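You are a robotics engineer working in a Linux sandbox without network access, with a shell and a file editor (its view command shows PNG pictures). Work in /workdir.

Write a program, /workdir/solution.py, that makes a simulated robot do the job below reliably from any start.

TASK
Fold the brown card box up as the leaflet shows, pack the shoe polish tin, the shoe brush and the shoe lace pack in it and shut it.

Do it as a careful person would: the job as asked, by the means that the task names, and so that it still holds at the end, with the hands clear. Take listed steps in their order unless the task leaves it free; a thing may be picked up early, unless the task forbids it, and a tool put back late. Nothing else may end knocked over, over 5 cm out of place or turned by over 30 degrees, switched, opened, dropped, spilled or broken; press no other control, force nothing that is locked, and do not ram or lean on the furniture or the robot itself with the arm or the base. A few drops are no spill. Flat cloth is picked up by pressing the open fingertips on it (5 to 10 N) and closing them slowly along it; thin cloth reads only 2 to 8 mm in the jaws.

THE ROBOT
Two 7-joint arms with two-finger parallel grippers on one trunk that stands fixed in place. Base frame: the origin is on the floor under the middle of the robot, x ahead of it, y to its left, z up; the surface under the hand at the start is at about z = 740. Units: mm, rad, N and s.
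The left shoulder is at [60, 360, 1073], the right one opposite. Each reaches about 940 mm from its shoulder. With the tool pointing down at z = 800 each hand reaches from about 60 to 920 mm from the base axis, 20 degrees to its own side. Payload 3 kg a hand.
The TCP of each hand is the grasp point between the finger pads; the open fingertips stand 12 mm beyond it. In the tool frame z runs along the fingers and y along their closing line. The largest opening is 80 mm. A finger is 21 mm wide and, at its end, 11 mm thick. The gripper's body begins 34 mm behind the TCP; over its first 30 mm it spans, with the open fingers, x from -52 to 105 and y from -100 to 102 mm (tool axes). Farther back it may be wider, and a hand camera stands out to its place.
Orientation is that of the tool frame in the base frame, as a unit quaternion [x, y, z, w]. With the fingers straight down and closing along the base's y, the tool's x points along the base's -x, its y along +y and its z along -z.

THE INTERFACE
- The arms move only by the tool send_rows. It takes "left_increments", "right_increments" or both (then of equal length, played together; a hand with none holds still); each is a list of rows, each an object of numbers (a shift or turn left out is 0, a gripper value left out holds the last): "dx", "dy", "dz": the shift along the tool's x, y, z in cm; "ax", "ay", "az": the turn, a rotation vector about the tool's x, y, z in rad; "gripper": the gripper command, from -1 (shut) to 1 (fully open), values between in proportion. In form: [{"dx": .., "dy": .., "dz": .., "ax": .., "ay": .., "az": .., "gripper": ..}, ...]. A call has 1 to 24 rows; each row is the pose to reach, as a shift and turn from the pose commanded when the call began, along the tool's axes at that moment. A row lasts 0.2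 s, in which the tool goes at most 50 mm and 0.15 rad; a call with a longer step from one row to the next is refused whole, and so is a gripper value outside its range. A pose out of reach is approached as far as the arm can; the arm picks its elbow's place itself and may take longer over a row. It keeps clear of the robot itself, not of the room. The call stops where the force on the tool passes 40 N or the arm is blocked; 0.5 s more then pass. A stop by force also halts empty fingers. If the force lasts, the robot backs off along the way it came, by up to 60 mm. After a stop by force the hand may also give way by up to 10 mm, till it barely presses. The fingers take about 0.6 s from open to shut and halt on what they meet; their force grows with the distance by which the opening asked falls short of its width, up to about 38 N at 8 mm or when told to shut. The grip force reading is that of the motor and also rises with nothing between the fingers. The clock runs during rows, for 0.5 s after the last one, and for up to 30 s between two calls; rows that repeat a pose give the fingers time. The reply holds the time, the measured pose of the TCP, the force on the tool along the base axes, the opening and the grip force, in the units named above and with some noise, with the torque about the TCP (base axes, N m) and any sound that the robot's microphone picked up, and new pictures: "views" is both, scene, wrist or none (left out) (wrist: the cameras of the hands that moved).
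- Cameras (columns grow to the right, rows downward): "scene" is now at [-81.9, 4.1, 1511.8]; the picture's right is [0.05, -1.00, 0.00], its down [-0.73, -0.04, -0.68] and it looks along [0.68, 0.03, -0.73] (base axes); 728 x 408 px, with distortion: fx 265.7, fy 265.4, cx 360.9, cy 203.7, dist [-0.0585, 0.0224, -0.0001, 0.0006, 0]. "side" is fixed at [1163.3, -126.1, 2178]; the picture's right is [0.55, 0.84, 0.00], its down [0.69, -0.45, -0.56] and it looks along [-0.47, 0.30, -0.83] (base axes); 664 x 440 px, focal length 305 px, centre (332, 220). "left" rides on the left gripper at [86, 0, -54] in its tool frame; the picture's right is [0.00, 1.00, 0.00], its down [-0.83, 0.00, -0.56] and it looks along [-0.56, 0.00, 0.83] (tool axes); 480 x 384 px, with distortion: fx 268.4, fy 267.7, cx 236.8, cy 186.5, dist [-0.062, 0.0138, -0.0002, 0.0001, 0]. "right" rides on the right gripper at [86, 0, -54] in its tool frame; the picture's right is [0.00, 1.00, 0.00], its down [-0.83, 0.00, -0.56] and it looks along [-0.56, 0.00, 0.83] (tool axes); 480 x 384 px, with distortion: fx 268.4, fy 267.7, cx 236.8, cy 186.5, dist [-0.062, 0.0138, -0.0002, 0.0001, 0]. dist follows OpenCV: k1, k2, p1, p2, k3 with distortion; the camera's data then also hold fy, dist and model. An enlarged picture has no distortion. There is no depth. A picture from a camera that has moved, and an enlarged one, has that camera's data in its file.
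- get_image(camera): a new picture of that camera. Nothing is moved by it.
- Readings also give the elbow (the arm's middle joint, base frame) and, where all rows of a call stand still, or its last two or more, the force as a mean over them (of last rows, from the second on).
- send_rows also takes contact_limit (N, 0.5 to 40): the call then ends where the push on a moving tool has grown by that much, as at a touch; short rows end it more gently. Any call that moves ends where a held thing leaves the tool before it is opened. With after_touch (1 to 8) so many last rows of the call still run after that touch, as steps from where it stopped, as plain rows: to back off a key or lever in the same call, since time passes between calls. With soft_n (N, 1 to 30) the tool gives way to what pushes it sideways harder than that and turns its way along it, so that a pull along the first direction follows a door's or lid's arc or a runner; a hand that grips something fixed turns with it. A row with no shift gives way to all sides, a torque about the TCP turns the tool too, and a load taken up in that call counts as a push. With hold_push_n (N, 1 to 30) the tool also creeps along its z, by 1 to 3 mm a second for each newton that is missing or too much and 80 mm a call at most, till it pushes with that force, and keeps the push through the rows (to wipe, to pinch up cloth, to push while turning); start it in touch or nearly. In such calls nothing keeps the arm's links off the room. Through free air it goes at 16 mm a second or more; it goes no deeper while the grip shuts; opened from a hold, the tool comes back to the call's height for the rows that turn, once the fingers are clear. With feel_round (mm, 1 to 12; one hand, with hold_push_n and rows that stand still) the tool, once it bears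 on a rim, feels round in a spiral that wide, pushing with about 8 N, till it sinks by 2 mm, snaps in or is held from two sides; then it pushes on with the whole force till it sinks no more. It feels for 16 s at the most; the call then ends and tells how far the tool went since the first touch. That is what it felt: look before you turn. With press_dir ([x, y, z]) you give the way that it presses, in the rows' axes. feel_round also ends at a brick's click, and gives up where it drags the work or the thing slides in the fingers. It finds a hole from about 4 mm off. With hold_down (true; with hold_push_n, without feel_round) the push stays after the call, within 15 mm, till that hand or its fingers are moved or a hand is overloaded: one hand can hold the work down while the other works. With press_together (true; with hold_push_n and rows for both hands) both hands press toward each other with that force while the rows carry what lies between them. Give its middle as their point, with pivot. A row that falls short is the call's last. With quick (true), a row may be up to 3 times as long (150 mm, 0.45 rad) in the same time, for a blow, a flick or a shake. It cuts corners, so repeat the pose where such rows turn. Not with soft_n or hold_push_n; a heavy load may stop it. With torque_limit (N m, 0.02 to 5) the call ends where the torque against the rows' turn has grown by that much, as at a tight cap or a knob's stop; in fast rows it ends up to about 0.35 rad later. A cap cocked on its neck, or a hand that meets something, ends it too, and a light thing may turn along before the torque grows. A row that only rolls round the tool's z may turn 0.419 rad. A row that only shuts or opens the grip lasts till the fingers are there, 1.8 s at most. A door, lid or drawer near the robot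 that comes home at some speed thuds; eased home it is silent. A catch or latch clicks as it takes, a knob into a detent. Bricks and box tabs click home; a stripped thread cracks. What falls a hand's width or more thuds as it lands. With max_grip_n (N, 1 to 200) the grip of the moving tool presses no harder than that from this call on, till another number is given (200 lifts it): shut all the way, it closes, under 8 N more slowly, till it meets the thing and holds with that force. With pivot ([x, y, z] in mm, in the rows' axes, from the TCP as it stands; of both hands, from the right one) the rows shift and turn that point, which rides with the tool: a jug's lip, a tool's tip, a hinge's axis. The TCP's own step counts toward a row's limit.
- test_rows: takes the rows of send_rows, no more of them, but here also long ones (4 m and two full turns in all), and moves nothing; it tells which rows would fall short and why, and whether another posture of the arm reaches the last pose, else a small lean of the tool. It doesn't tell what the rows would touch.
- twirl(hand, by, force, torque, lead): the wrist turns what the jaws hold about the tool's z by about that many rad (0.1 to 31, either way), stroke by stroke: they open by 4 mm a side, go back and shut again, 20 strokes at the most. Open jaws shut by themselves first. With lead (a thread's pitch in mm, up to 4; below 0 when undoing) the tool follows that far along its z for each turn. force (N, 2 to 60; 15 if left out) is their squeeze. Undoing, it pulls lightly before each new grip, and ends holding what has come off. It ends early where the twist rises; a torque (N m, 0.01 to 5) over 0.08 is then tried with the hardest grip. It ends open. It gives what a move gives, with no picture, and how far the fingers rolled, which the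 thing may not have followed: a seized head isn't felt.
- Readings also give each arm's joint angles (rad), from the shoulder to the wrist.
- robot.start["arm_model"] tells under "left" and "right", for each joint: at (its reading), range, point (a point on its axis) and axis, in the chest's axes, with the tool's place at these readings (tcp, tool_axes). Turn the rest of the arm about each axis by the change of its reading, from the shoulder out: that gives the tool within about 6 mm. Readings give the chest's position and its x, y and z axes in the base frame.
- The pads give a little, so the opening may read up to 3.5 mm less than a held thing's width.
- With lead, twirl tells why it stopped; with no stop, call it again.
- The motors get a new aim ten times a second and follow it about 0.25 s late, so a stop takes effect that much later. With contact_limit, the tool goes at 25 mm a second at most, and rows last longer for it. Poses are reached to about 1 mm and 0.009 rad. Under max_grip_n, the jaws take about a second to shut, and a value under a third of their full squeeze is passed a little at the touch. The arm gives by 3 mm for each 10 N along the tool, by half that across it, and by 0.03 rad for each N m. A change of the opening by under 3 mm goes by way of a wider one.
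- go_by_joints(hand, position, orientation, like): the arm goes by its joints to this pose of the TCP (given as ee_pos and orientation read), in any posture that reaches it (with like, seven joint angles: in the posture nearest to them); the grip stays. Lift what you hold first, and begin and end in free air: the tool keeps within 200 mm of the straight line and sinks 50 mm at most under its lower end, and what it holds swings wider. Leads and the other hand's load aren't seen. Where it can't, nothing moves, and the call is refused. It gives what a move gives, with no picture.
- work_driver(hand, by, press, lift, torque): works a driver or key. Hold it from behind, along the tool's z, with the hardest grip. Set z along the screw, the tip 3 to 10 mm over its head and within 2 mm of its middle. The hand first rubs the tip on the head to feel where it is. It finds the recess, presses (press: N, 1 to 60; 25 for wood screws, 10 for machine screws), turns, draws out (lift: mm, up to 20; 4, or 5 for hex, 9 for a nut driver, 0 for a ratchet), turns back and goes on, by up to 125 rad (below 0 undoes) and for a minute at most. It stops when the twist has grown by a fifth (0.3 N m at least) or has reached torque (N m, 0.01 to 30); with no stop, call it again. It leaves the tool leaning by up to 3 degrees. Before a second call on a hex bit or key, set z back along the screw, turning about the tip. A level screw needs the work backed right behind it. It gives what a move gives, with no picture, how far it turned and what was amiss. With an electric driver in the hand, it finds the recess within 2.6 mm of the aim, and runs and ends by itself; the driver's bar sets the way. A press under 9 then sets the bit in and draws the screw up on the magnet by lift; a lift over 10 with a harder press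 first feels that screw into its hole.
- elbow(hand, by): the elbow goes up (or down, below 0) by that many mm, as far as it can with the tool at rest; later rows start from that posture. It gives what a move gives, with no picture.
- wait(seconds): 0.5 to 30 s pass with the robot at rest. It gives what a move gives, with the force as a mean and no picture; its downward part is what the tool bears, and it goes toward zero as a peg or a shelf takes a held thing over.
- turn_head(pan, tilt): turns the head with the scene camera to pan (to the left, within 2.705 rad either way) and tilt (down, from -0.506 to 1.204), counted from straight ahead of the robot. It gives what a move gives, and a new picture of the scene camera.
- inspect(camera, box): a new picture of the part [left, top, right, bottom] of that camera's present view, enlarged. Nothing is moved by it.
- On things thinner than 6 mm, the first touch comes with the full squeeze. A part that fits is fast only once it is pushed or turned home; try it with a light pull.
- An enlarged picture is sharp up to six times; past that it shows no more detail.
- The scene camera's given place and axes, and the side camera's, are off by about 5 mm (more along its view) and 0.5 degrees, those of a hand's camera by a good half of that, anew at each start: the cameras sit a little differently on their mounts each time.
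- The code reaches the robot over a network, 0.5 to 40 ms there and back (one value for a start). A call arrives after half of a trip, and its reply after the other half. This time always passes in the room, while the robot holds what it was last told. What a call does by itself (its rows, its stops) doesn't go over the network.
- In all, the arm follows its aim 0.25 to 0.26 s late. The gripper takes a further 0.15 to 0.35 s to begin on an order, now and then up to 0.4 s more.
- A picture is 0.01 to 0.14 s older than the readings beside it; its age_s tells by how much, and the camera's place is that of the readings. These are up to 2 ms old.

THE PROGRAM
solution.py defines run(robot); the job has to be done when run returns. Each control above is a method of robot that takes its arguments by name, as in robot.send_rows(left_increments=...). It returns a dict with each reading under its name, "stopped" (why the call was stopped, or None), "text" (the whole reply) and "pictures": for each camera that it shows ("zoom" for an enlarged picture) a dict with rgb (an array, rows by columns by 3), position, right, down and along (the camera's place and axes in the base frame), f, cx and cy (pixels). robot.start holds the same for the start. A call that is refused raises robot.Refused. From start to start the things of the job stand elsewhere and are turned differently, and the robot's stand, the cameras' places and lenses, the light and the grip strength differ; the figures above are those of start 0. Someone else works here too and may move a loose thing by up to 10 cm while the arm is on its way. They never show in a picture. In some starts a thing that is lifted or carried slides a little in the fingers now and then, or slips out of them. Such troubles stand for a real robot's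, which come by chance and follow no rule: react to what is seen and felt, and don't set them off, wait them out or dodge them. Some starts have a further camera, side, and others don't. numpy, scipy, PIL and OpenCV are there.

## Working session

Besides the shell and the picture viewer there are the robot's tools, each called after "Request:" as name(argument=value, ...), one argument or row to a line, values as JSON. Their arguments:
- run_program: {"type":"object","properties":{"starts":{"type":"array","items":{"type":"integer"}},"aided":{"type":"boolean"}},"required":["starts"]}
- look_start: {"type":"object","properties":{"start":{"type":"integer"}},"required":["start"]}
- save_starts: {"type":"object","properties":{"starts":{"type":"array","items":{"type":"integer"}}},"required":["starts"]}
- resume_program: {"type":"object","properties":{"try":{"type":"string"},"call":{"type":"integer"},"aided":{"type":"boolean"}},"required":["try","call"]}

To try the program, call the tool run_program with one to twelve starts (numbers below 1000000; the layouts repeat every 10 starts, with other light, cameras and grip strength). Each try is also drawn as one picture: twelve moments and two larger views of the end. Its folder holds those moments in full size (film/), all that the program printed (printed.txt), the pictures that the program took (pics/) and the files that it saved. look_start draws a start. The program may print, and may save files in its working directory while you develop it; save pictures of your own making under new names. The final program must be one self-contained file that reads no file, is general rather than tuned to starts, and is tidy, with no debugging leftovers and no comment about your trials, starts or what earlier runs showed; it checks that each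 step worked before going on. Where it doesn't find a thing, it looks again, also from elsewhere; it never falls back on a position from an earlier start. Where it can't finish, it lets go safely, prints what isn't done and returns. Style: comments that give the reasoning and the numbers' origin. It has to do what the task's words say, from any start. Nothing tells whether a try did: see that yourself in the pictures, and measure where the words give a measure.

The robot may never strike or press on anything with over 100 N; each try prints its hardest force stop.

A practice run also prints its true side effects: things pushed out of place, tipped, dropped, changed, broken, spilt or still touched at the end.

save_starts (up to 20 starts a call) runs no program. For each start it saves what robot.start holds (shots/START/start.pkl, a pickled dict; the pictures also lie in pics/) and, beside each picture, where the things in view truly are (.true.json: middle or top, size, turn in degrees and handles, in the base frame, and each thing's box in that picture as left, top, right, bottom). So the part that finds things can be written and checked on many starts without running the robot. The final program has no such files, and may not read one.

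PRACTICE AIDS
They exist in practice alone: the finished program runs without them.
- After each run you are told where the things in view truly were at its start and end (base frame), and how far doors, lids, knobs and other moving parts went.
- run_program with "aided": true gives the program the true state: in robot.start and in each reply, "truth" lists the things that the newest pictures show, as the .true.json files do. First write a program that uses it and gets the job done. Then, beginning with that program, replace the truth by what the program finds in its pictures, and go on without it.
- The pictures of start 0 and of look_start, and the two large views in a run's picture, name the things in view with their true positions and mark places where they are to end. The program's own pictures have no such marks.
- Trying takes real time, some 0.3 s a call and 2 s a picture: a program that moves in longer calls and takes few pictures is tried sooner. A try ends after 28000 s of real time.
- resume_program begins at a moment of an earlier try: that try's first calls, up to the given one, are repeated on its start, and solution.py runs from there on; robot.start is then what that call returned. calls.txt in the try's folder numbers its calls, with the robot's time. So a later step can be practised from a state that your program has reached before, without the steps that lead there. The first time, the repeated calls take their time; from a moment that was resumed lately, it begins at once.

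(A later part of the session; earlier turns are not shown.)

```bash
cd /workdir && cat dev/v2/a_motion.py; cat dev/v2/y_dev.py dev/v2/z_run.py; cat dev/mk.sh
```

```text
"""Folds a roll-end card box from its flat blank, packs three things in it and shuts it.

The order is the leaflet's: front and back wall up, four ears in, each side wall up and rolled in till its tab
clicks, then (after packing) wings and tuck flap in and lid shut. Three facts shape the way:
- Card springs back. A crease keeps about 0.6 of the angle that it was bent to (0.5 if only for a moment), so a
  panel that is to stand by itself is bent to 140 degrees or more and held there for some seconds.
- The light card slides under less than 1 N, so one hand holds it while the other folds.
- No finger gets under flat card on a table, so the blank is first slid till its front wall overhangs the edge.
After each step a model of the box is fitted to new pictures of the hands' cameras. That gives its place for the
next step, and the angles of its creases, which tell whether the step worked.

Units are mm, degrees, N and s. A place on the box is (u, v, h): from the middle of its base toward the lid, to the
left, and up from the table. A finger is 21 wide and 11 thick at its end, 25 thick at 34 from the end, and the
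gripper's body, 208 long, begins at 46 from the end: the ways of the hands are laid out to keep these off the card.
"""
from collections import namedtuple
from functools import partial

import cv2
import numpy as np
from scipy.spatial.transform import Rotation

SIDE = {'left': 1, 'right': -1}  # the sign of v on that hand's side
OTHER = {'left': 'right', 'right': 'left'}
TABLE = 740.0  # the table's height (the robot's data)
TIP = 12.0  # the fingertips stand this far beyond the TCP (the robot's data)
DOWN = np.diag([-1.0, 1.0, -1.0])  # the tool's axes with the fingers down and closing along y


class Failure(Exception):
    """The job cannot go on."""


class Stopped(Failure):
    """A move ended early."""


# ---------------------------------------------------------------------------------------------------------- moving

# tip: the point between the fingertips. yaw: the turn from DOWN about the vertical. lean: how far the fingers then
# point toward x and toward y. gap: the opening to ask for.
Pose = namedtuple('Pose', 'tip yaw lean gap')


def sind(angle):
    return np.sin(np.radians(angle))


def cosd(angle):
    return np.cos(np.radians(angle))


def ray(angle):
    return np.array([cosd(angle), sind(angle)])


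def turn(degrees):
    """The matrix of this rotation vector."""
    return Rotation.from_rotvec(np.radians(degrees)).as_matrix()


def axes(pose):
    return turn([pose.lean[1], -pose.lean[0], 0]) @ turn([0, 0, pose.yaw]) @ DOWN


def pose_from(hand, tip, frame, gap):
    """The pose with these tool axes. Its yaw is counted round the middle of that wrist's range, so that a blend
    of two poses never goes the way round that the wrist lacks."""
    z = frame[:, 2]
    slant = np.hypot(z[0], z[1])
    lean = np.degrees(np.arctan2(slant, -z[2])) * z[:2] / max(slant, 1e-9)
    flat = turn([lean[1], -lean[0], 0]).T @ frame @ DOWN
    yaw, middle = np.degrees(np.arctan2(flat[1, 0], flat[0, 0])), -50.0 * SIDE[hand]
    return Pose(np.asarray(tip, float), (yaw - middle + 180) % 360 - 180 + middle, lean, gap)


def shifted(pose, by):
    return pose._replace(tip=pose.tip + by)


def blend(start, end, share):
    return Pose(*(a + (b - a) * share for a, b in zip(start, end)))


def row_count(start, end, step):
    """How many rows a leg takes: step mm each, and 0.135 rad, a tenth under the most that a row may turn."""
    spin = max(Rotation.from_matrix(axes(start).T @ axes(end)).magnitude(),
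               np.radians(np.hypot(end.yaw - start.yaw, np.linalg.norm(end.lean - start.lean))))
    return int(max(1, np.ceil(np.linalg.norm(end.tip - start.tip) / step), np.ceil(spin / 0.135)))


def ways_in(given):
    """Takes each hand's pose or list of poses out of the arguments; the shorter list waits at its end."""
    ways = {hand: given.pop(hand) for hand in SIDE if hand in given}
    ways = {hand: [way] if isinstance(way, Pose) else list(way) for hand, way in ways.items()}
    legs = max(map(len, ways.values()))
    return {hand: way + way[-1:] * (legs - len(way)) for hand, way in ways.items()}


class Arms:
    """Moves the hands through poses in the base frame, and keeps the commanded poses that rows are counted from."""

    def __init__(self, robot):
        self.robot, self.reply = robot, robot.start
        self.aim = {hand: self.measured(hand, self.gap(hand)) for hand in SIDE}
        self.mounts = {hand: np.zeros(6) for hand in SIDE}

    def measured(self, hand, gap):
        frame = Rotation.from_quat(self.reply[hand + '_orientation']).as_matrix()
        return pose_from(hand, np.array(self.reply[hand + '_ee_pos']) + TIP * frame[:, 2], frame, gap)

    def gap(self, hand):
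        return float(self.reply[hand + '_finger_gap'])

    def force(self, hand):
        return np.array(self.reply.get(hand + '_mean force', self.reply[hand + '_contact_force']), float)

    def lost_hold(self):
        return 'left the tool' in (self.reply['stopped'] or '')

    def raised(self, hand, by):
        return shifted(self.aim[hand], [0, 0, by])

    def rows(self, hand, poses):
        frame = axes(self.aim[hand])
        origin = self.aim[hand].tip - TIP * frame[:, 2]
        rows = []
        for pose in poses:
            goal = axes(pose)
            shift = frame.T @ (pose.tip - TIP * goal[:, 2] - origin) / 10
            spin = Rotation.from_matrix(frame.T @ goal).as_rotvec()
            numbers = [*shift, *spin, np.clip(pose.gap / 40 - 1, -1, 1)]
            rows.append(dict(zip(('dx', 'dy', 'dz', 'ax', 'ay', 'az', 'gripper'), map(float, numbers))))
        return rows

    def attempt(self, step=40.0, views=None, **given):
        """Goes through the poses given as left and right, leg by leg together, step mm a row. A pose that is
        repeated is a pause of one row. The other arguments go to send_rows. Tells whether it got to the end."""
        ways = ways_in(given)
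        paths, at = {hand: [] for hand in ways}, self.aim
        for poses in zip(*ways.values()):
            goal = dict(zip(ways, poses))
            count = max(row_count(at[hand], goal[hand], step) for hand in ways)
            for hand in ways:
                paths[hand] += [blend(at[hand], goal[hand], (k + 1) / count) for k in range(count)]
            at = goal
        total = max(map(len, paths.values()))
        for first in range(0, total, 24):
            part = {hand: path[first:first + 24] for hand, path in paths.items()}
            rows = {hand + '_increments': self.rows(hand, poses) for hand, poses in part.items()}
            if views and first + 24 >= total:
                given['views'] = views
            self.reply = self.robot.send_rows(**rows, **given)
            if self.reply['stopped'] or 'out of reach' in self.reply['text']:
                # A stop makes the measured pose the commanded one, for the resting hand too.
                for hand in SIDE if self.reply['stopped'] else part:
                    self.aim[hand] = self.measured(hand, self.aim[hand].gap)
                return False
            self.aim.update({hand: poses[-1] for hand, poses in part.items()})
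        return True

    def move(self, step=40.0, **given):
        if not self.attempt(step, **given):
            raise Stopped(self.reply['stopped'] or 'a pose is out of reach')

    def grip(self, hand, gap, **options):
        self.aim[hand] = self.aim[hand]._replace(gap=gap)
        self.move(**{hand: self.aim[hand]}, **options)
        return self.gap(hand)

    def wait(self, seconds):
        self.reply = self.robot.wait(seconds=seconds)

    def views(self):
        """The hands' pictures in the newest reply."""
        poses = {hand: self.measured(hand, self.gap(hand)) for hand in SIDE}
        return [View(picture, hand, self.mounts[hand], poses)
                for hand, picture in self.reply['pictures'].items() if hand in SIDE]

    def visit(self, step=40.0, **given):
        """Moves, rests for two rows since a picture is older than its readings, and gives the moved hands' views."""
        self.move(step, views='wrist', **{hand: way + way[-1:] * 2 for hand, way in ways_in(given).items()})
        return self.views()


import pickle, time
np.set_printoptions(precision=1, suppress=True, linewidth=200)
SHORT={'left':'L','right':'R','front':'f','back':'b','wall':'W','outer':'o','inner':'i','ear':'E','top':'t','lid':'Lid','wing':'w','tuck':'tuck','flap':''}
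def tdict(r):
    return {''.join(SHORT[w] for w in t['name'].split()[3:]):t for t in r.get('truth',[]) if 'now' in t}
def truth(r,only=None):
    out=['%s=%.0f'%(k,t['now']) for k,t in sorted(tdict(r).items()) if (k in only if only else abs(t['now'])>0.5)]
    for t in r.get('truth',[]):
        if t['name']=='brown card box': out.insert(0,'box%s y%.0f t%s'%([int(x) for x in t['centre']],t['yaw']+90,t['tilt']))
    return ' '.join(out)
def proj(c,P):
    d=np.asarray(P,float)-c['position']; z=d@c['along']
    return np.array([c['f']*(d@c['right'])/z+c['cx'],c['f']*(d@c['down'])/z+c['cy']])
import sys, builtins
DEV=open('dev.txt','w',buffering=1) if __name__!='solution' else sys.stdout
def note(*a): builtins.print(*a,file=DEV)
def caller():
    f=sys._getframe(2); out=[]
    while f:
        n=f.f_code.co_name
        if n not in('attempt','move','grip','wait','visit','g','<lambda>','tours','look_','run','run0','locate_','spot_') and f.f_code.co_filename.endswith('solution.py'): out.append('%s:%d'%(n,f.f_lineno-f.f_code.co_firstlineno))
        f=f.f_back
    return out
class Spy:
    """wraps the robot: counts calls, logs replies"""
    def __init__(s,r,n0=0): s._r=r; s.start=r.start; s.Refused=r.Refused; s.n=n0; s.cams={}; s.k=0; s.only=None; s.f=open('log.pkl','wb'); s.last={}
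    def __getattr__(s,name):
        f=getattr(s._r,name)
        def g(**kw):
            r=f(**kw); s.n+=1; c=caller()
            pickle.dump((s.n,name,c,kw,{k:v for k,v in r.items() if k!='pictures'}),s.f); s.f.flush()
            if any(h in r.get('pictures',{}) for h in SIDE): pickle.dump(r,open('rep_%03d.pkl'%s.n,'wb'))
            if name in('send_rows','wait'):
                notes=[l[:200] for l in r['text'].split('\n') if l.strip() and (l.split(':')[0] not in r or 'heard' in l or 'reach' in l or 'ound' in l) and 'joints allow' not in l and 'icture' not in l]
                if notes or r['stopped']: note('   NOTE',s.n,c[:2],r['stopped'],notes)
            return r
        return g
CAM9={}
def snap(a,tag,P=(595,10,790),cam='scene',w=125):
    s=a.robot
    if cam not in s.cams: s.cams[cam]=(s.start.get('pictures',{}).get(cam) or s.get_image(camera=cam)['pictures'][cam])
    c=s.cams[cam]
    if cam=='side': w=w*0.8
    u=proj(c,P); h=w*c['rgb'].shape[0]/c['rgb'].shape[1]
    r=s.inspect(camera=cam,box=[int(u[0]-w/2),int(u[1]-h/2),int(u[0]+w/2),int(u[1]+h/2)])
    s.k+=1
    cv2.imwrite('s%02d_%s.png'%(s.k,tag),r['pictures']['zoom']['rgb'][:,:,::-1])
    note('[%d] %s'%(s.n,tag),truth(r,s.only))
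    return r
def wsnap(a,tag,hand):
    s=a.robot; r=s.get_image(camera=hand); s.k+=1
    cv2.imwrite('s%02d_%s.png'%(s.k,tag),r['pictures'][hand]['rgb'][:,:,::-1])
    note('[%d] %s'%(s.n,tag),truth(r,s.only))
    return r
def show(a,h,tag='',box=None):
    p=a.measured(h,0).tip
    if box is not None: p=box.frame.T@(p-box.origin)
    note('[%d] %s'%(a.robot.n,tag),h[0].upper(),p,'F',a.force(h),'gap',a.gap(h))
def true_box(r):
    T=tdict(r); b=[t for t in r['truth'] if t['name']=='brown card box'][0]
    yaw=b['yaw']+90
    if 'LoW' in T and 'RoW' in T:
        d=np.array(T['LoW']['pivot'])-T['RoW']['pivot']; yaw=0.5*yaw+0.5*np.degrees(np.arctan2(-d[0],d[1]))
    return Box([b['centre'][0],b['centre'][1],740.0],yaw,{k:t['now'] for k,t in T.items()})
def tlook(a,tag='look'):
    for cam in ('scene','side'):
        r=snap(a,tag,cam=cam)
        if any(t['name']=='brown card box' for t in r['truth']): return true_box(r)
def peek(a,box,u,v,h,tag='peek',w=24,cam='scene'):
    return snap(a,tag,P=box.point(u,v,h),w=w,cam=cam)
def things(a):
    out={}
    for cam in ('scene','side'):
        for t in a.robot.get_image(camera=cam)['truth']:
            if t['name'].startswith('shoe'): out[t['name'].split()[1]]=(t['centre'][:2],t['yaw'])
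        if len(out)==3: break
    return out
def where(a,box):
    r=snap(a,'where')
    b=[t for t in r['truth'] if t['name']=='brown card box']
    if b: box=true_box(r)
    note('   ',' '.join('%s %s y%.0f'%(t['name'].split()[1],box.frame.T@(np.array(t['centre'])-box.origin),t['yaw']-box.yaw) for t in r['truth'] if t['name'].startswith('shoe')))

def versus(a,box,tag='',share=0):
    """prints the vision result beside the truth"""
    r=a.reply; name=lambda k:''.join(SHORT[w] for w in k.split())+('W' if k in('front','back') or k.endswith(('outer','inner')) else '')
    T=tdict(r); out='[%d] t%.0f %s box %s y%.1f q%.2f'%(a.robot.n,r['time_s'],tag,box.origin[:2],box.yaw,share)
    if any(t['name']=='brown card box' for t in r.get('truth',[])):
        b=true_box(r); out+=' err %s %.1f'%(box.origin[:2]-b.origin[:2],box.yaw-b.yaw)
    alias={'Ltop':'LWt','Lt':'LWt','Rt':'RWt','Lw':'LLidw','Rw':'RLidw'}
    for k in list(PANELS)[1:]:
        n=alias.get(name(k),name(k)); t=T.get(n,{}).get('now'); e=box.angles.get(k,0)
        if k!='base' and (abs(e)>3 or abs(t or 0)>3): out+=' %s=%.0f(%s)'%(n,e,'?' if t is None else '%.0f'%t)
    note(out)

def watch(a):
    """wraps the vision calls so that they are logged beside the truth"""
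    G=globals(); locate0,spot0=locate,spot
    def locate_(views,box,*k,**kw):
        t=time.process_time(); out=locate0(views,box,*k,**kw); versus(a,out[0],'%s %.1fs'%(caller()[:2],time.process_time()-t),out[1])
        pickle.dump(dict(mounts=a.mounts,box=(box.origin,box.yaw,box.angles),args=k),open('loc_%03d.pkl'%a.robot.n,'wb')); return out
    def spot_(view,box,name):
        p=spot0(view,box,name); T=[t for t in a.reply.get('truth',[]) if t['name'].startswith('shoe') and t['name'].endswith(name)]
        if 'survey' not in str(caller()): note('[%d] spot'%a.robot.n,name,p,None if p is None else box.local(p),'true',T and (T[0]['centre'],T[0]['yaw']))
        return p
    G.update(locate=locate_,spot=spot_)

def resume(robot, shut_hands=()):
    """finds the try and call that this run resumes, and restores mounts and the last located box"""
    import glob,os
    t=robot.start['time_s']; best=None
    for f in sorted(glob.glob('/workdir/runs/*/log.pkl')):
        if int(f.split('/')[3][:3])<60: continue
        fh=open(f,'rb')
        while 1:
            try: n,name,c,kw,r=pickle.load(fh)
            except Exception: break
            if 'time_s' in r and 'left_ee_pos' in r:
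                d=abs(r['time_s']-t)*0.05+sum(np.abs(np.array(r[h+'_ee_pos'])-robot.start[h+'_ee_pos']).sum() for h in SIDE)
                if best is None or d<best[0]-0.3: best=(d,os.path.dirname(f),n)
    d,run,n=best
    locs=[f for f in sorted(glob.glob(run+'/loc_*.pkl')) if int(f[-7:-4])<=n]
    L=pickle.load(open(locs[-1],'rb')); a=Arms(Spy(robot,n)); a.mounts=L['mounts']
    r=pickle.load(open(locs[-1].replace('loc_','rep_'),'rb')); a.reply=r
    box,_=locate(a.views(),Box(*L['box']).bent({'lid':0}),*([[h for h in L['args'][0] if h!='lid']] if L['args'] else []))
    pickle.dump(L,open('loc_%03d.pkl'%n,'wb')); pickle.dump(r,open('rep_%03d.pkl'%n,'wb'))
    a.reply=robot.start
    note('resumed',run,n,'%.1f'%d); watch(a)
    if not shut_hands: a.wait(1.5)
    a.aim={h:a.measured(h,0 if h in shut_hands else a.gap(h)) for h in SIDE}
    return a,box,n

run0=run
Arms0=Arms
def Arms(robot):
    a=Arms0(robot); watch(a); return a
def run(robot):
    run0(Spy(robot,0))
#!/bin/sh
# dev build (with logging); "sh dev/mk.sh final" leaves the logging out
cd /workdir
if [ "$1" = final ]; then cat dev/v2/[a-x]_*.py > solution.py; else cat dev/v2/[a-z]_*.py > solution.py; fi
python3 -m py_compile solution.py
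```

```bash
cd /workdir && ls runs/066_start107 runs/066_start107/film; tail -40 runs/066_start107/calls.txt | cut -c1-250; ls runs/066_start107/pics | tail -12
```

```text
runs/066_start107:
calls.txt
film
film.png
pics
printed.txt
solution.py

runs/066_start107/film:
00_0s.png
01_31s.png
02_57s.png
03_91s.png
04_120s.png
05_158s.png
06_205s.png
07_264s.png
08_329s.png
09_434s.png
10_534s.png
11_635s.png
227 527.9 s send_rows
228 531.0 s send_rows
229 534.3 s send_rows
230 535.6 s send_rows
231 537.1 s send_rows
232 538.4 s send_rows
233 543.5 s send_rows
234 545.4 s send_rows
235 548.0 s send_rows
236 556.5 s send_rows
237 558.9 s send_rows
238 560.0 s send_rows
239 561.1 s send_rows
240 562.4 s send_rows
241 565.9 s send_rows
242 569.5 s send_rows
243 574.0 s send_rows
244 575.1 s send_rows
245 577.0 s send_rows
246 580.1 s send_rows
247 581.4 s send_rows
248 582.5 s send_rows
249 584.0 s send_rows
250 589.3 s send_rows
251 590.0 s send_rows
252 594.8 s send_rows
253 596.1 s send_rows
254 606.7 s send_rows
255 607.8 s send_rows
256 611.6 s send_rows
257 612.7 s send_rows
258 614.5 s send_rows
259 616.4 s send_rows
260 620.9 s wait
261 623.4 s send_rows
262 624.3 s send_rows
263 626.0 s send_rows
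264 627.1 s send_rows
265 632.2 s send_rows
266 634.7 s send_rows
277_left.json
277_left.png
277_right.json
277_right.png
294_right.json
294_right.png
296_right.json
296_right.png
299_right.json
299_right.png
308_right.json
308_right.png
```

```bash
cd /workdir && python3 -c "
import cv2,numpy as np
d='runs/066_start107/pics/'
import glob
f=sorted(glob.glob(d+'*.png'))[-6:]
print(f)
im=[cv2.imread(x) for x in f]
cv2.imwrite('/tmp/a.png',np.vstack([np.hstack(im[:3]),np.hstack(im[3:])]))
"; for s in 100 101 104 105 106 107; do tail -16 runs/066_start$s/calls.txt | awk '{printf "%.1f ", $2-p; p=$2} END {print ""}'; done
```

```text
['runs/066_start107/pics/277_left.png', 'runs/066_start107/pics/277_right.png', 'runs/066_start107/pics/294_right.png', 'runs/066_start107/pics/296_right.png', 'runs/066_start107/pics/299_right.png', 'runs/066_start107/pics/308_right.png']
591.4 4.8 1.3 6.9 1.1 3.1 1.7 2.0 1.1 1.9 1.9 4.6 2.5 0.9 1.7 1.1 
591.8 5.0 1.3 8.8 1.1 2.7 1.1 1.3 1.1 1.9 2.0 4.5 2.5 0.9 2.0 1.1 
596.1 4.8 1.3 9.9 1.1 2.2 1.1 1.3 1.1 1.9 1.9 4.5 2.6 0.9 1.7 1.1 
600.3 4.7 1.4 6.7 1.1 3.2 1.1 1.3 1.1 2.0 1.9 4.5 2.5 0.9 1.7 1.1 
602.9 4.9 1.3 10.4 1.1 2.3 1.1 1.5 1.1 2.0 1.9 4.5 2.5 1.0 1.7 1.2 
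590.0 4.8 1.3 10.6 1.1 3.8 1.1 1.8 1.9 4.5 2.5 0.9 1.7 1.1 5.1 2.5 
```

View /tmp/a.png

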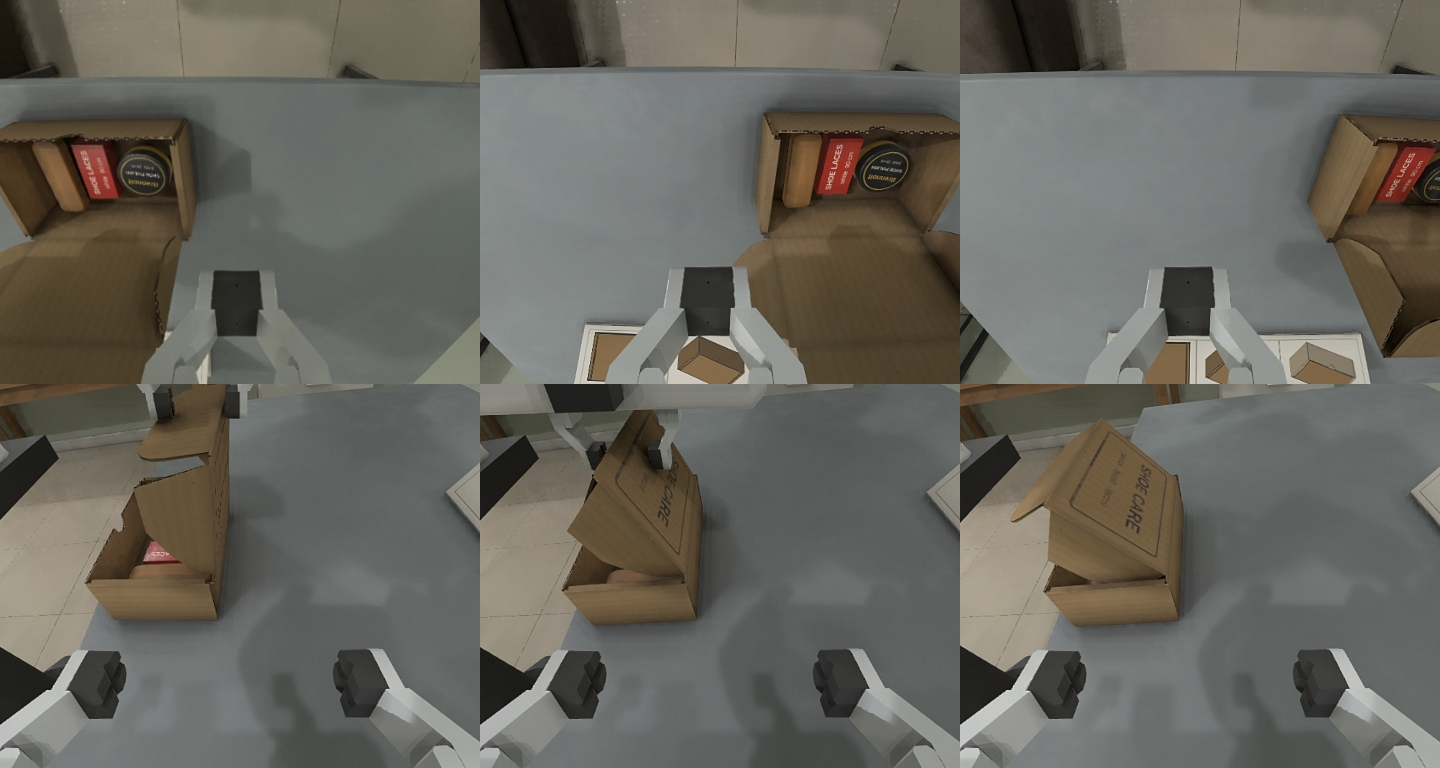

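```bash
cd /workdir && sh dev/mk.sh && cat dev/lg.py
```

```text
"""usage: lg.py RUN FROM TO [keys,...] : one line per call"""
import pickle,sys,glob,numpy as np
from scipy.spatial.transform import Rotation as Rot
np.set_printoptions(precision=0,suppress=True,linewidth=200)
SHORT={'left':'L','right':'R','front':'f','back':'b','wall':'W','outer':'o','inner':'i','ear':'E','top':'t','lid':'Lid','wing':'w','tuck':'tuck','flap':''}
def load(run):
    f=open(glob.glob('/workdir/runs/%s*/log.pkl'%run)[0],'rb'); L=[]
    while 1:
        try: L.append(pickle.load(f))
        except EOFError: return L
def angles(r): return {''.join(SHORT[w] for w in t['name'].split()[3:]):t['now'] for t in r.get('truth',[]) if 'now' in t}
def boxof(r):
    for t in r.get('truth',[]):
        if t['name']=='brown card box': return np.array([*t['centre'][:2],740]),t['yaw']+90,t['tilt']
if __name__=='__main__':
    L=load(sys.argv[1]); lo,hi=int(sys.argv[2]),int(sys.argv[3]); keys=sys.argv[4].split(',') if len(sys.argv)>4 else []
    b=(np.array([584,0,740]),0,0)
    for n,name,c,kw,r in L:
        nb=boxof(r); b=nb or b
        if not lo<=n<=hi: continue
        R=Rot.from_euler('z',b[1],degrees=True); s='%d %s'%(n,c[0] if c else '')
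        for h in('left','right'):
            if h+'_increments' in kw or 'both' in keys:
                tip=np.array(r[h+'_ee_pos'])+12*Rot.from_quat(r[h+'_orientation']).as_matrix()[:,2]; F=np.array(r[h+'_contact_force'])
                s+=' %s%s'%(h[0].upper(),','.join('%.0f'%x for x in R.inv().apply(tip-b[0])))+(' F'+','.join('%.0f'%x for x in F) if np.abs(F).max()>1.5 else '')+' g%.0f'%r[h+'_finger_gap']
        A=angles(r); s+=' |'+(' box%.0f,%.0f y%.0f%s'%(*b[0][:2],b[1],' t%.0f'%b[2] if b[2]>1 else '') if nb else '')+''.join(' %s=%.0f'%(k,A[k]) for k in keys if k in A)
        if 'things' in keys: s+=''.join(' %s%s/%.0f'%(t['name'][5:8],R.inv().apply(np.array(t['centre'])-b[0]),t['yaw']-b[1]) for t in r.get('truth',[]) if t['name'].startswith('shoe'))
        print(s+(' STOP' if r['stopped'] else '')+(' '+str(r['heard']) if r.get('heard') else ''))
```

Request:
run_program(
  starts=[102,107,112,117],
  aided=true,
)

```text
start 102: the program ran to its end; ended at 649 s after 272 calls; force stops 0; side effects: none; picture: runs/067_start102/film.png
truly, at the start (base frame, mm): brown card box middle [638.0, 65.0, 741.0], turned -61.0 degrees; shoe polish tin middle [667.0, 319.0, 749.0], turned -68.0 degrees; brown card box inside top [642.0, 67.0, 742.0], turned -61.0 degrees; shoe brush middle [610.0, -318.0, 751.0], turned -91.0 degrees; shoe lace pack middle [732.0, -312.0, 749.0], turned -77.0 degrees; brown card box left inner wall middle [558.0, 207.0, 741.0], turned to -0.0 degrees (shut 90.0, open 0.0); brown card box left wall top middle [572.0, 183.0, 741.0], turned to -0.0 degrees (shut 90.0, open 0.0); brown card box left outer wall middle [586.0, 158.0, 741.0], turned to -0.0 degrees (shut 90.0, open 0.0); brown card box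 left back ear middle [653.0, 187.0, 741.0], turned to 0.0 degrees (shut 90.0, open 0.0); brown card box left front ear middle [526.0, 116.0, 741.0], turned to -0.0 degrees (shut 90.0, open 0.0); brown card box left lid wing middle [723.0, 218.0, 741.0], turned to 0.0 degrees (shut 90.0, open 0.0); brown card box right front ear middle [623.0, -57.0, 741.0], turned to -0.0 degrees (shut 90.0, open 0.0); brown card box back wall middle [703.0, 102.0, 741.0], turned to -0.0 degrees (shut 90.0, open 0.0); brown card box lid middle [767.0, 138.0, 741.0], turned to -0.0 degrees (shut 90.0, open 0.0); brown card box front wall middle [574.0, 29.0, 741.0], turned to 0.0 degrees (shut 90.0, open 0.0); brown card box right inner wall middle [718.0, -77.0, 741.0], turned to -0.0 degrees (shut 90.0, open 0.0)
truly, at the end (base frame, mm): brown card box middle [596.0, -2.0, 741.0], turned -90.0 degrees; shoe polish tin middle [595.0, 37.0, 751.0], turned -62.0 degrees; brown card box inside top [600.0, -2.0, 742.0], turned -90.0 degrees; shoe brush middle [598.0, -45.0, 753.0], turned -177.0 degrees; shoe lace pack middle [592.0, -9.0, 751.0], turned -180.0 degrees; brown card box right wall top middle [596.0, -81.0, 793.0], turned to 86.2 degrees (shut 90.0, open 0.0); brown card box right back ear middle [624.0, -81.0, 765.0], turned to 89.4 degrees (shut 90.0, open 0.0); brown card box right outer wall middle [596.0, -83.0, 767.0], turned to 89.5 degrees (shut 90.0, open 0.0); brown card box right lid wing middle [597.0, -75.0, 772.0], turned to 89.8 degrees (shut 90.0, open 0.0); brown card box right inner wall middle [596.0, -78.0, 768.0], turned to 93.0 degrees (shut 90.0, open 0.0); brown card box right front ear middle [566.0, -81.0, 767.0], turned to 89.4 degrees (shut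 90.0, open 0.0); brown card box left wall top middle [596.0, 77.0, 793.0], turned to 89.8 degrees (shut 90.0, open 0.0); brown card box left outer wall middle [596.0, 79.0, 767.0], turned to 89.5 degrees (shut 90.0, open 0.0); brown card box left front ear middle [566.0, 76.0, 767.0], turned to 89.4 degrees (shut 90.0, open 0.0); brown card box left lid wing middle [597.0, 71.0, 772.0], turned to 88.8 degrees (shut 90.0, open 0.0); brown card box left inner wall middle [596.0, 74.0, 768.0], turned to 89.4 degrees (shut 90.0, open 0.0)
truly, parts that move: brown card box left inner wall turns from 90 (shut) to 0 (open) degrees: -0 at the start, -0 to 106.4 on the way, 89.4 at the end; brown card box left wall top turns from 90 (shut) to 0 (open) degrees: -0 at the start, -0.4 to 92.1 on the way, 89.8 at the end; brown card box left outer wall turns from 90 (shut) to 0 (open) degrees: -0 at the start, -2.3 to 90.7 on the way, 89.5 at the end; brown card box left back ear turns from 90 (shut) to 0 (open) degrees: 0 at the start, -3.7 to 153.8 on the way, 89.3 at the end; brown card box left front ear turns from 90 (shut) to 0 (open) degrees: -0 at the start, -5.2 to 154.8 on the way, 89.4 at the end; brown card box left lid wing turns from 90 (shut) to 0 (open) degrees: 0 at the start, -1.5 to 161.3 on the way, 88.8 at the end; brown card box right front ear turns from 90 (shut) to 0 (open) degrees: -0 at the start, -5.2 to 155.5 on the way, 89.4 at the end; brown card box back wall turns from 90 (shut) to 0 (open) degrees: -0 at the start, -0 to 89.6 on the way, 89.6 at the end
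The box is folded, packed and shut.

start 107: the program ran to its end; ended at 624 s after 265 calls; force stops 0; side effects: none; picture: runs/067_start107/film.png
truly, at the start (base frame, mm): brown card box middle [633.0, -49.0, 741.0], turned -105.0 degrees; shoe polish tin middle [669.0, 330.0, 749.0], turned -91.0 degrees; brown card box inside top [637.0, -50.0, 742.0], turned -105.0 degrees; shoe brush middle [623.0, -312.0, 751.0], turned -101.0 degrees; shoe lace pack middle [736.0, -328.0, 749.0], turned -91.0 degrees; brown card box left front ear middle [588.0, 66.0, 741.0], turned to -0.0 degrees (shut 90.0, open 0.0); brown card box left inner wall middle [674.0, 109.0, 741.0], turned to -0.0 degrees (shut 90.0, open 0.0); brown card box left wall top middle [667.0, 82.0, 741.0], turned to -0.0 degrees (shut 90.0, open 0.0); brown card box left outer wall middle [660.0, 55.0, 741.0], turned to -0.0 degrees (shut 90.0, open 0.0); brown card box front wall middle [561.0, -30.0, 741.0], turned to 0.0 degrees (shut 90.0, open 0.0); brown card box right inner wall middle [592.0, -206.0, 741.0], turned to -0.0 degrees (shut 90.0, open 0.0); brown card box right wall top middle [599.0, -180.0, 741.0], turned to -0.0 degrees (shut 90.0, open 0.0); brown card box right outer wall middle [606.0, -152.0, 741.0], turned to -0.0 degrees (shut 90.0, open 0.0); brown card box left back ear middle [729.0, 29.0, 741.0], turned to 0.0 degrees (shut 90.0, open 0.0); brown card box right front ear middle [538.0, -126.0, 741.0], turned to -0.0 degrees (shut 90.0, open 0.0); brown card box right back ear middle [679.0, -163.0, 741.0], turned to 0.0 degrees (shut 90.0, open 0.0)
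truly, at the end (base frame, mm): brown card box middle [590.0, 12.0, 741.0], turned -90.0 degrees; shoe polish tin middle [592.0, 50.0, 751.0], turned -96.0 degrees; brown card box inside top [594.0, 12.0, 742.0], turned -90.0 degrees; shoe brush middle [594.0, -33.0, 753.0], turned 178.0 degrees; shoe lace pack middle [590.0, 4.0, 751.0], turned 179.0 degrees; brown card box right wall top middle [590.0, -67.0, 793.0], turned to 86.3 degrees (shut 90.0, open 0.0); brown card box right back ear middle [618.0, -67.0, 766.0], turned to 89.4 degrees (shut 90.0, open 0.0); brown card box right outer wall middle [590.0, -69.0, 767.0], turned to 89.5 degrees (shut 90.0, open 0.0); brown card box right lid wing middle [591.0, -61.0, 772.0], turned to 88.8 degrees (shut 90.0, open 0.0); brown card box right inner wall middle [590.0, -64.0, 768.0], turned to 92.9 degrees (shut 90.0, open 0.0); brown card box right front ear middle [560.0, -67.0, 767.0], turned to 89.4 degrees (shut 90.0, open 0.0); brown card box left wall top middle [591.0, 91.0, 793.0], turned to 89.1 degrees (shut 90.0, open 0.0); brown card box left outer wall middle [591.0, 93.0, 767.0], turned to 89.4 degrees (shut 90.0, open 0.0); brown card box left front ear middle [561.0, 91.0, 767.0], turned to 89.4 degrees (shut 90.0, open 0.0); brown card box left lid wing middle [592.0, 85.0, 772.0], turned to 88.8 degrees (shut 90.0, open 0.0); brown card box left inner wall middle [591.0, 88.0, 768.0], turned to 90.1 degrees (shut 90.0, open 0.0)
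truly, parts that move: brown card box left front ear turns from 90 (shut) to 0 (open) degrees: -0 at the start, -3 to 156.4 on the way, 89.4 at the end; brown card box left inner wall turns from 90 (shut) to 0 (open) degrees: -0 at the start, -0 to 109 on the way, 90.1 at the end; brown card box left wall top turns from 90 (shut) to 0 (open) degrees: -0 at the start, -0.2 to 91.1 on the way, 89.1 at the end; brown card box left outer wall turns from 90 (shut) to 0 (open) degrees: -0 at the start, -1.8 to 90.7 on the way, 89.4 at the end; brown card box front wall turns from 90 (shut) to 0 (open) degrees: 0 at the start, 0 to 139 on the way, 85.6 at the end; brown card box right inner wall turns from 90 (shut) to 0 (open) degrees: -0 at the start, -0 to 112.1 on the way, 92.9 at the end; brown card box right wall top turns from 90 (shut) to 0 (open) degrees: -0 at the start, -0.4 to 88.1 on the way, 86.3 at the end; brown card box right outer wall turns from 90 (shut) to 0 (open) degrees: -0 at the start, -2.1 to 90.9 on the way, 89.5 at the end
The box is folded, packed and shut.

start 112: the program ran to its end; ended at 655 s after 279 calls; force stops 0; side effects: none; picture: runs/067_start112/film.png
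truly, at the start (base frame, mm): brown card box middle [638.0, 65.0, 741.0], turned -61.0 degrees; shoe polish tin middle [667.0, 319.0, 749.0], turned -68.0 degrees; brown card box inside top [642.0, 67.0, 742.0], turned -61.0 degrees; shoe brush middle [610.0, -318.0, 751.0], turned -91.0 degrees; shoe lace pack middle [732.0, -312.0, 749.0], turned -77.0 degrees; brown card box left back ear middle [653.0, 187.0, 741.0], turned to 0.0 degrees (shut 90.0, open 0.0); brown card box left outer wall middle [586.0, 158.0, 741.0], turned to -0.0 degrees (shut 90.0, open 0.0); brown card box left wall top middle [572.0, 183.0, 741.0], turned to -0.0 degrees (shut 90.0, open 0.0); brown card box left inner wall middle [558.0, 207.0, 741.0], turned to -0.0 degrees (shut 90.0, open 0.0); brown card box left lid wing middle [723.0, 218.0, 741.0], turned to 0.0 degrees (shut 90.0, open 0.0); brown card box left front ear middle [526.0, 116.0, 741.0], turned to -0.0 degrees (shut 90.0, open 0.0); brown card box back wall middle [703.0, 102.0, 741.0], turned to -0.0 degrees (shut 90.0, open 0.0); brown card box lid middle [767.0, 138.0, 741.0], turned to -0.0 degrees (shut 90.0, open 0.0); brown card box front wall middle [574.0, 29.0, 741.0], turned to 0.0 degrees (shut 90.0, open 0.0); brown card box right front ear middle [623.0, -57.0, 741.0], turned to -0.0 degrees (shut 90.0, open 0.0); brown card box tuck flap middle [828.0, 172.0, 741.0], turned to -0.0 degrees (shut 90.0, open 0.0)
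truly, at the end (base frame, mm): brown card box middle [595.0, 6.0, 741.0], turned -87.0 degrees; shoe polish tin middle [588.0, 44.0, 751.0], turned -63.0 degrees; brown card box inside top [599.0, 7.0, 742.0], turned -87.0 degrees; shoe brush middle [599.0, -46.0, 753.0], turned -176.0 degrees; shoe lace pack middle [589.0, -4.0, 751.0], turned -175.0 degrees; brown card box right wall top middle [599.0, -72.0, 793.0], turned to 86.1 degrees (shut 90.0, open 0.0); brown card box right back ear middle [627.0, -71.0, 765.0], turned to 89.4 degrees (shut 90.0, open 0.0); brown card box right outer wall middle [599.0, -75.0, 767.0], turned to 89.5 degrees (shut 90.0, open 0.0); brown card box right lid wing middle [599.0, -66.0, 772.0], turned to 90.2 degrees (shut 90.0, open 0.0); brown card box right inner wall middle [599.0, -69.0, 768.0], turned to 93.1 degrees (shut 90.0, open 0.0); brown card box left wall top middle [590.0, 85.0, 793.0], turned to 90.0 degrees (shut 90.0, open 0.0); brown card box right front ear middle [569.0, -74.0, 767.0], turned to 89.4 degrees (shut 90.0, open 0.0); brown card box left outer wall middle [590.0, 87.0, 767.0], turned to 89.4 degrees (shut 90.0, open 0.0); brown card box left front ear middle [561.0, 83.0, 767.0], turned to 89.4 degrees (shut 90.0, open 0.0); brown card box left lid wing middle [592.0, 79.0, 772.0], turned to 88.8 degrees (shut 90.0, open 0.0); brown card box left inner wall middle [590.0, 82.0, 768.0], turned to 89.2 degrees (shut 90.0, open 0.0)
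truly, parts that move: brown card box left back ear turns from 90 (shut) to 0 (open) degrees: 0 at the start, -4.6 to 150.7 on the way, 89.3 at the end; brown card box left outer wall turns from 90 (shut) to 0 (open) degrees: -0 at the start, -1.2 to 90.7 on the way, 89.4 at the end; brown card box left wall top turns from 90 (shut) to 0 (open) degrees: -0 at the start, -0.4 to 92.6 on the way, 90 at the end; brown card box left inner wall turns from 90 (shut) to 0 (open) degrees: -0 at the start, -0 to 108.4 on the way, 89.2 at the end; brown card box left lid wing turns from 90 (shut) to 0 (open) degrees: 0 at the start, -1.4 to 167.3 on the way, 88.8 at the end; brown card box left front ear turns from 90 (shut) to 0 (open) degrees: -0 at the start, -3.4 to 158.3 on the way, 89.4 at the end; brown card box back wall turns from 90 (shut) to 0 (open) degrees: -0 at the start, -0 to 91.5 on the way, 89.5 at the end; brown card box lid turns from 90 (shut) to 0 (open) degrees: -0 at the start, -2.7 to 92.6 on the way, 92.6 at the end
The box is folded, packed and shut.

start 117: the program ran to its end; ended at 624 s after 264 calls; force stops 0; side effects: none; picture: runs/067_start117/film.png
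truly, at the start (base frame, mm): brown card box middle [633.0, -49.0, 741.0], turned -105.0 degrees; shoe polish tin middle [669.0, 330.0, 749.0], turned -91.0 degrees; brown card box inside top [637.0, -50.0, 742.0], turned -105.0 degrees; shoe brush middle [623.0, -312.0, 751.0], turned -101.0 degrees; shoe lace pack middle [736.0, -328.0, 749.0], turned -91.0 degrees; brown card box left inner wall middle [674.0, 109.0, 741.0], turned to -0.0 degrees (shut 90.0, open 0.0); brown card box left wall top middle [667.0, 82.0, 741.0], turned to -0.0 degrees (shut 90.0, open 0.0); brown card box left front ear middle [588.0, 66.0, 741.0], turned to -0.0 degrees (shut 90.0, open 0.0); brown card box left outer wall middle [660.0, 55.0, 741.0], turned to -0.0 degrees (shut 90.0, open 0.0); brown card box right inner wall middle [592.0, -206.0, 741.0], turned to -0.0 degrees (shut 90.0, open 0.0); brown card box left back ear middle [729.0, 29.0, 741.0], turned to 0.0 degrees (shut 90.0, open 0.0); brown card box right wall top middle [599.0, -180.0, 741.0], turned to -0.0 degrees (shut 90.0, open 0.0); brown card box right outer wall middle [606.0, -152.0, 741.0], turned to -0.0 degrees (shut 90.0, open 0.0); brown card box right front ear middle [538.0, -126.0, 741.0], turned to -0.0 degrees (shut 90.0, open 0.0); brown card box right back ear middle [679.0, -163.0, 741.0], turned to 0.0 degrees (shut 90.0, open 0.0); brown card box front wall middle [561.0, -30.0, 741.0], turned to 0.0 degrees (shut 90.0, open 0.0)
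truly, at the end (base frame, mm): brown card box middle [602.0, 15.0, 741.0], turned -89.0 degrees; shoe polish tin middle [604.0, 51.0, 751.0], turned -99.0 degrees; brown card box inside top [606.0, 15.0, 742.0], turned -89.0 degrees; shoe brush middle [603.0, -33.0, 753.0], turned -178.0 degrees; shoe lace pack middle [599.0, 7.0, 751.0], turned -179.0 degrees; brown card box right wall top middle [603.0, -64.0, 793.0], turned to 87.0 degrees (shut 90.0, open 0.0); brown card box right back ear middle [631.0, -63.0, 766.0], turned to 89.4 degrees (shut 90.0, open 0.0); brown card box right outer wall middle [603.0, -66.0, 767.0], turned to 89.4 degrees (shut 90.0, open 0.0); brown card box right lid wing middle [605.0, -58.0, 772.0], turned to 88.8 degrees (shut 90.0, open 0.0); brown card box right inner wall middle [603.0, -61.0, 768.0], turned to 92.2 degrees (shut 90.0, open 0.0); brown card box right front ear middle [573.0, -64.0, 767.0], turned to 89.4 degrees (shut 90.0, open 0.0); brown card box left wall top middle [601.0, 94.0, 793.0], turned to 89.3 degrees (shut 90.0, open 0.0); brown card box left outer wall middle [601.0, 96.0, 767.0], turned to 89.4 degrees (shut 90.0, open 0.0); brown card box left front ear middle [571.0, 93.0, 767.0], turned to 89.4 degrees (shut 90.0, open 0.0); brown card box left lid wing middle [603.0, 88.0, 772.0], turned to 89.7 degrees (shut 90.0, open 0.0); brown card box left inner wall middle [601.0, 91.0, 768.0], turned to 89.9 degrees (shut 90.0, open 0.0)
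truly, parts that move: brown card box left inner wall turns from 90 (shut) to 0 (open) degrees: -0 at the start, -0 to 108.6 on the way, 89.9 at the end; brown card box left wall top turns from 90 (shut) to 0 (open) degrees: -0 at the start, -0.2 to 92 on the way, 89.3 at the end; brown card box left front ear turns from 90 (shut) to 0 (open) degrees: -0 at the start, -3.5 to 155.8 on the way, 89.4 at the end; brown card box left outer wall turns from 90 (shut) to 0 (open) degrees: -0 at the start, -2.4 to 90.8 on the way, 89.4 at the end; brown card box right inner wall turns from 90 (shut) to 0 (open) degrees: -0 at the start, -0 to 107.7 on the way, 92.2 at the end; brown card box left back ear turns from 90 (shut) to 0 (open) degrees: 0 at the start, -4.9 to 154.2 on the way, 89.3 at the end; brown card box right wall top turns from 90 (shut) to 0 (open) degrees: -0 at the start, -0.5 to 88 on the way, 87 at the end; brown card box right outer wall turns from 90 (shut) to 0 (open) degrees: -0 at the start, -1.7 to 91.1 on the way, 89.4 at the end
The box is folded, packed and shut.
```

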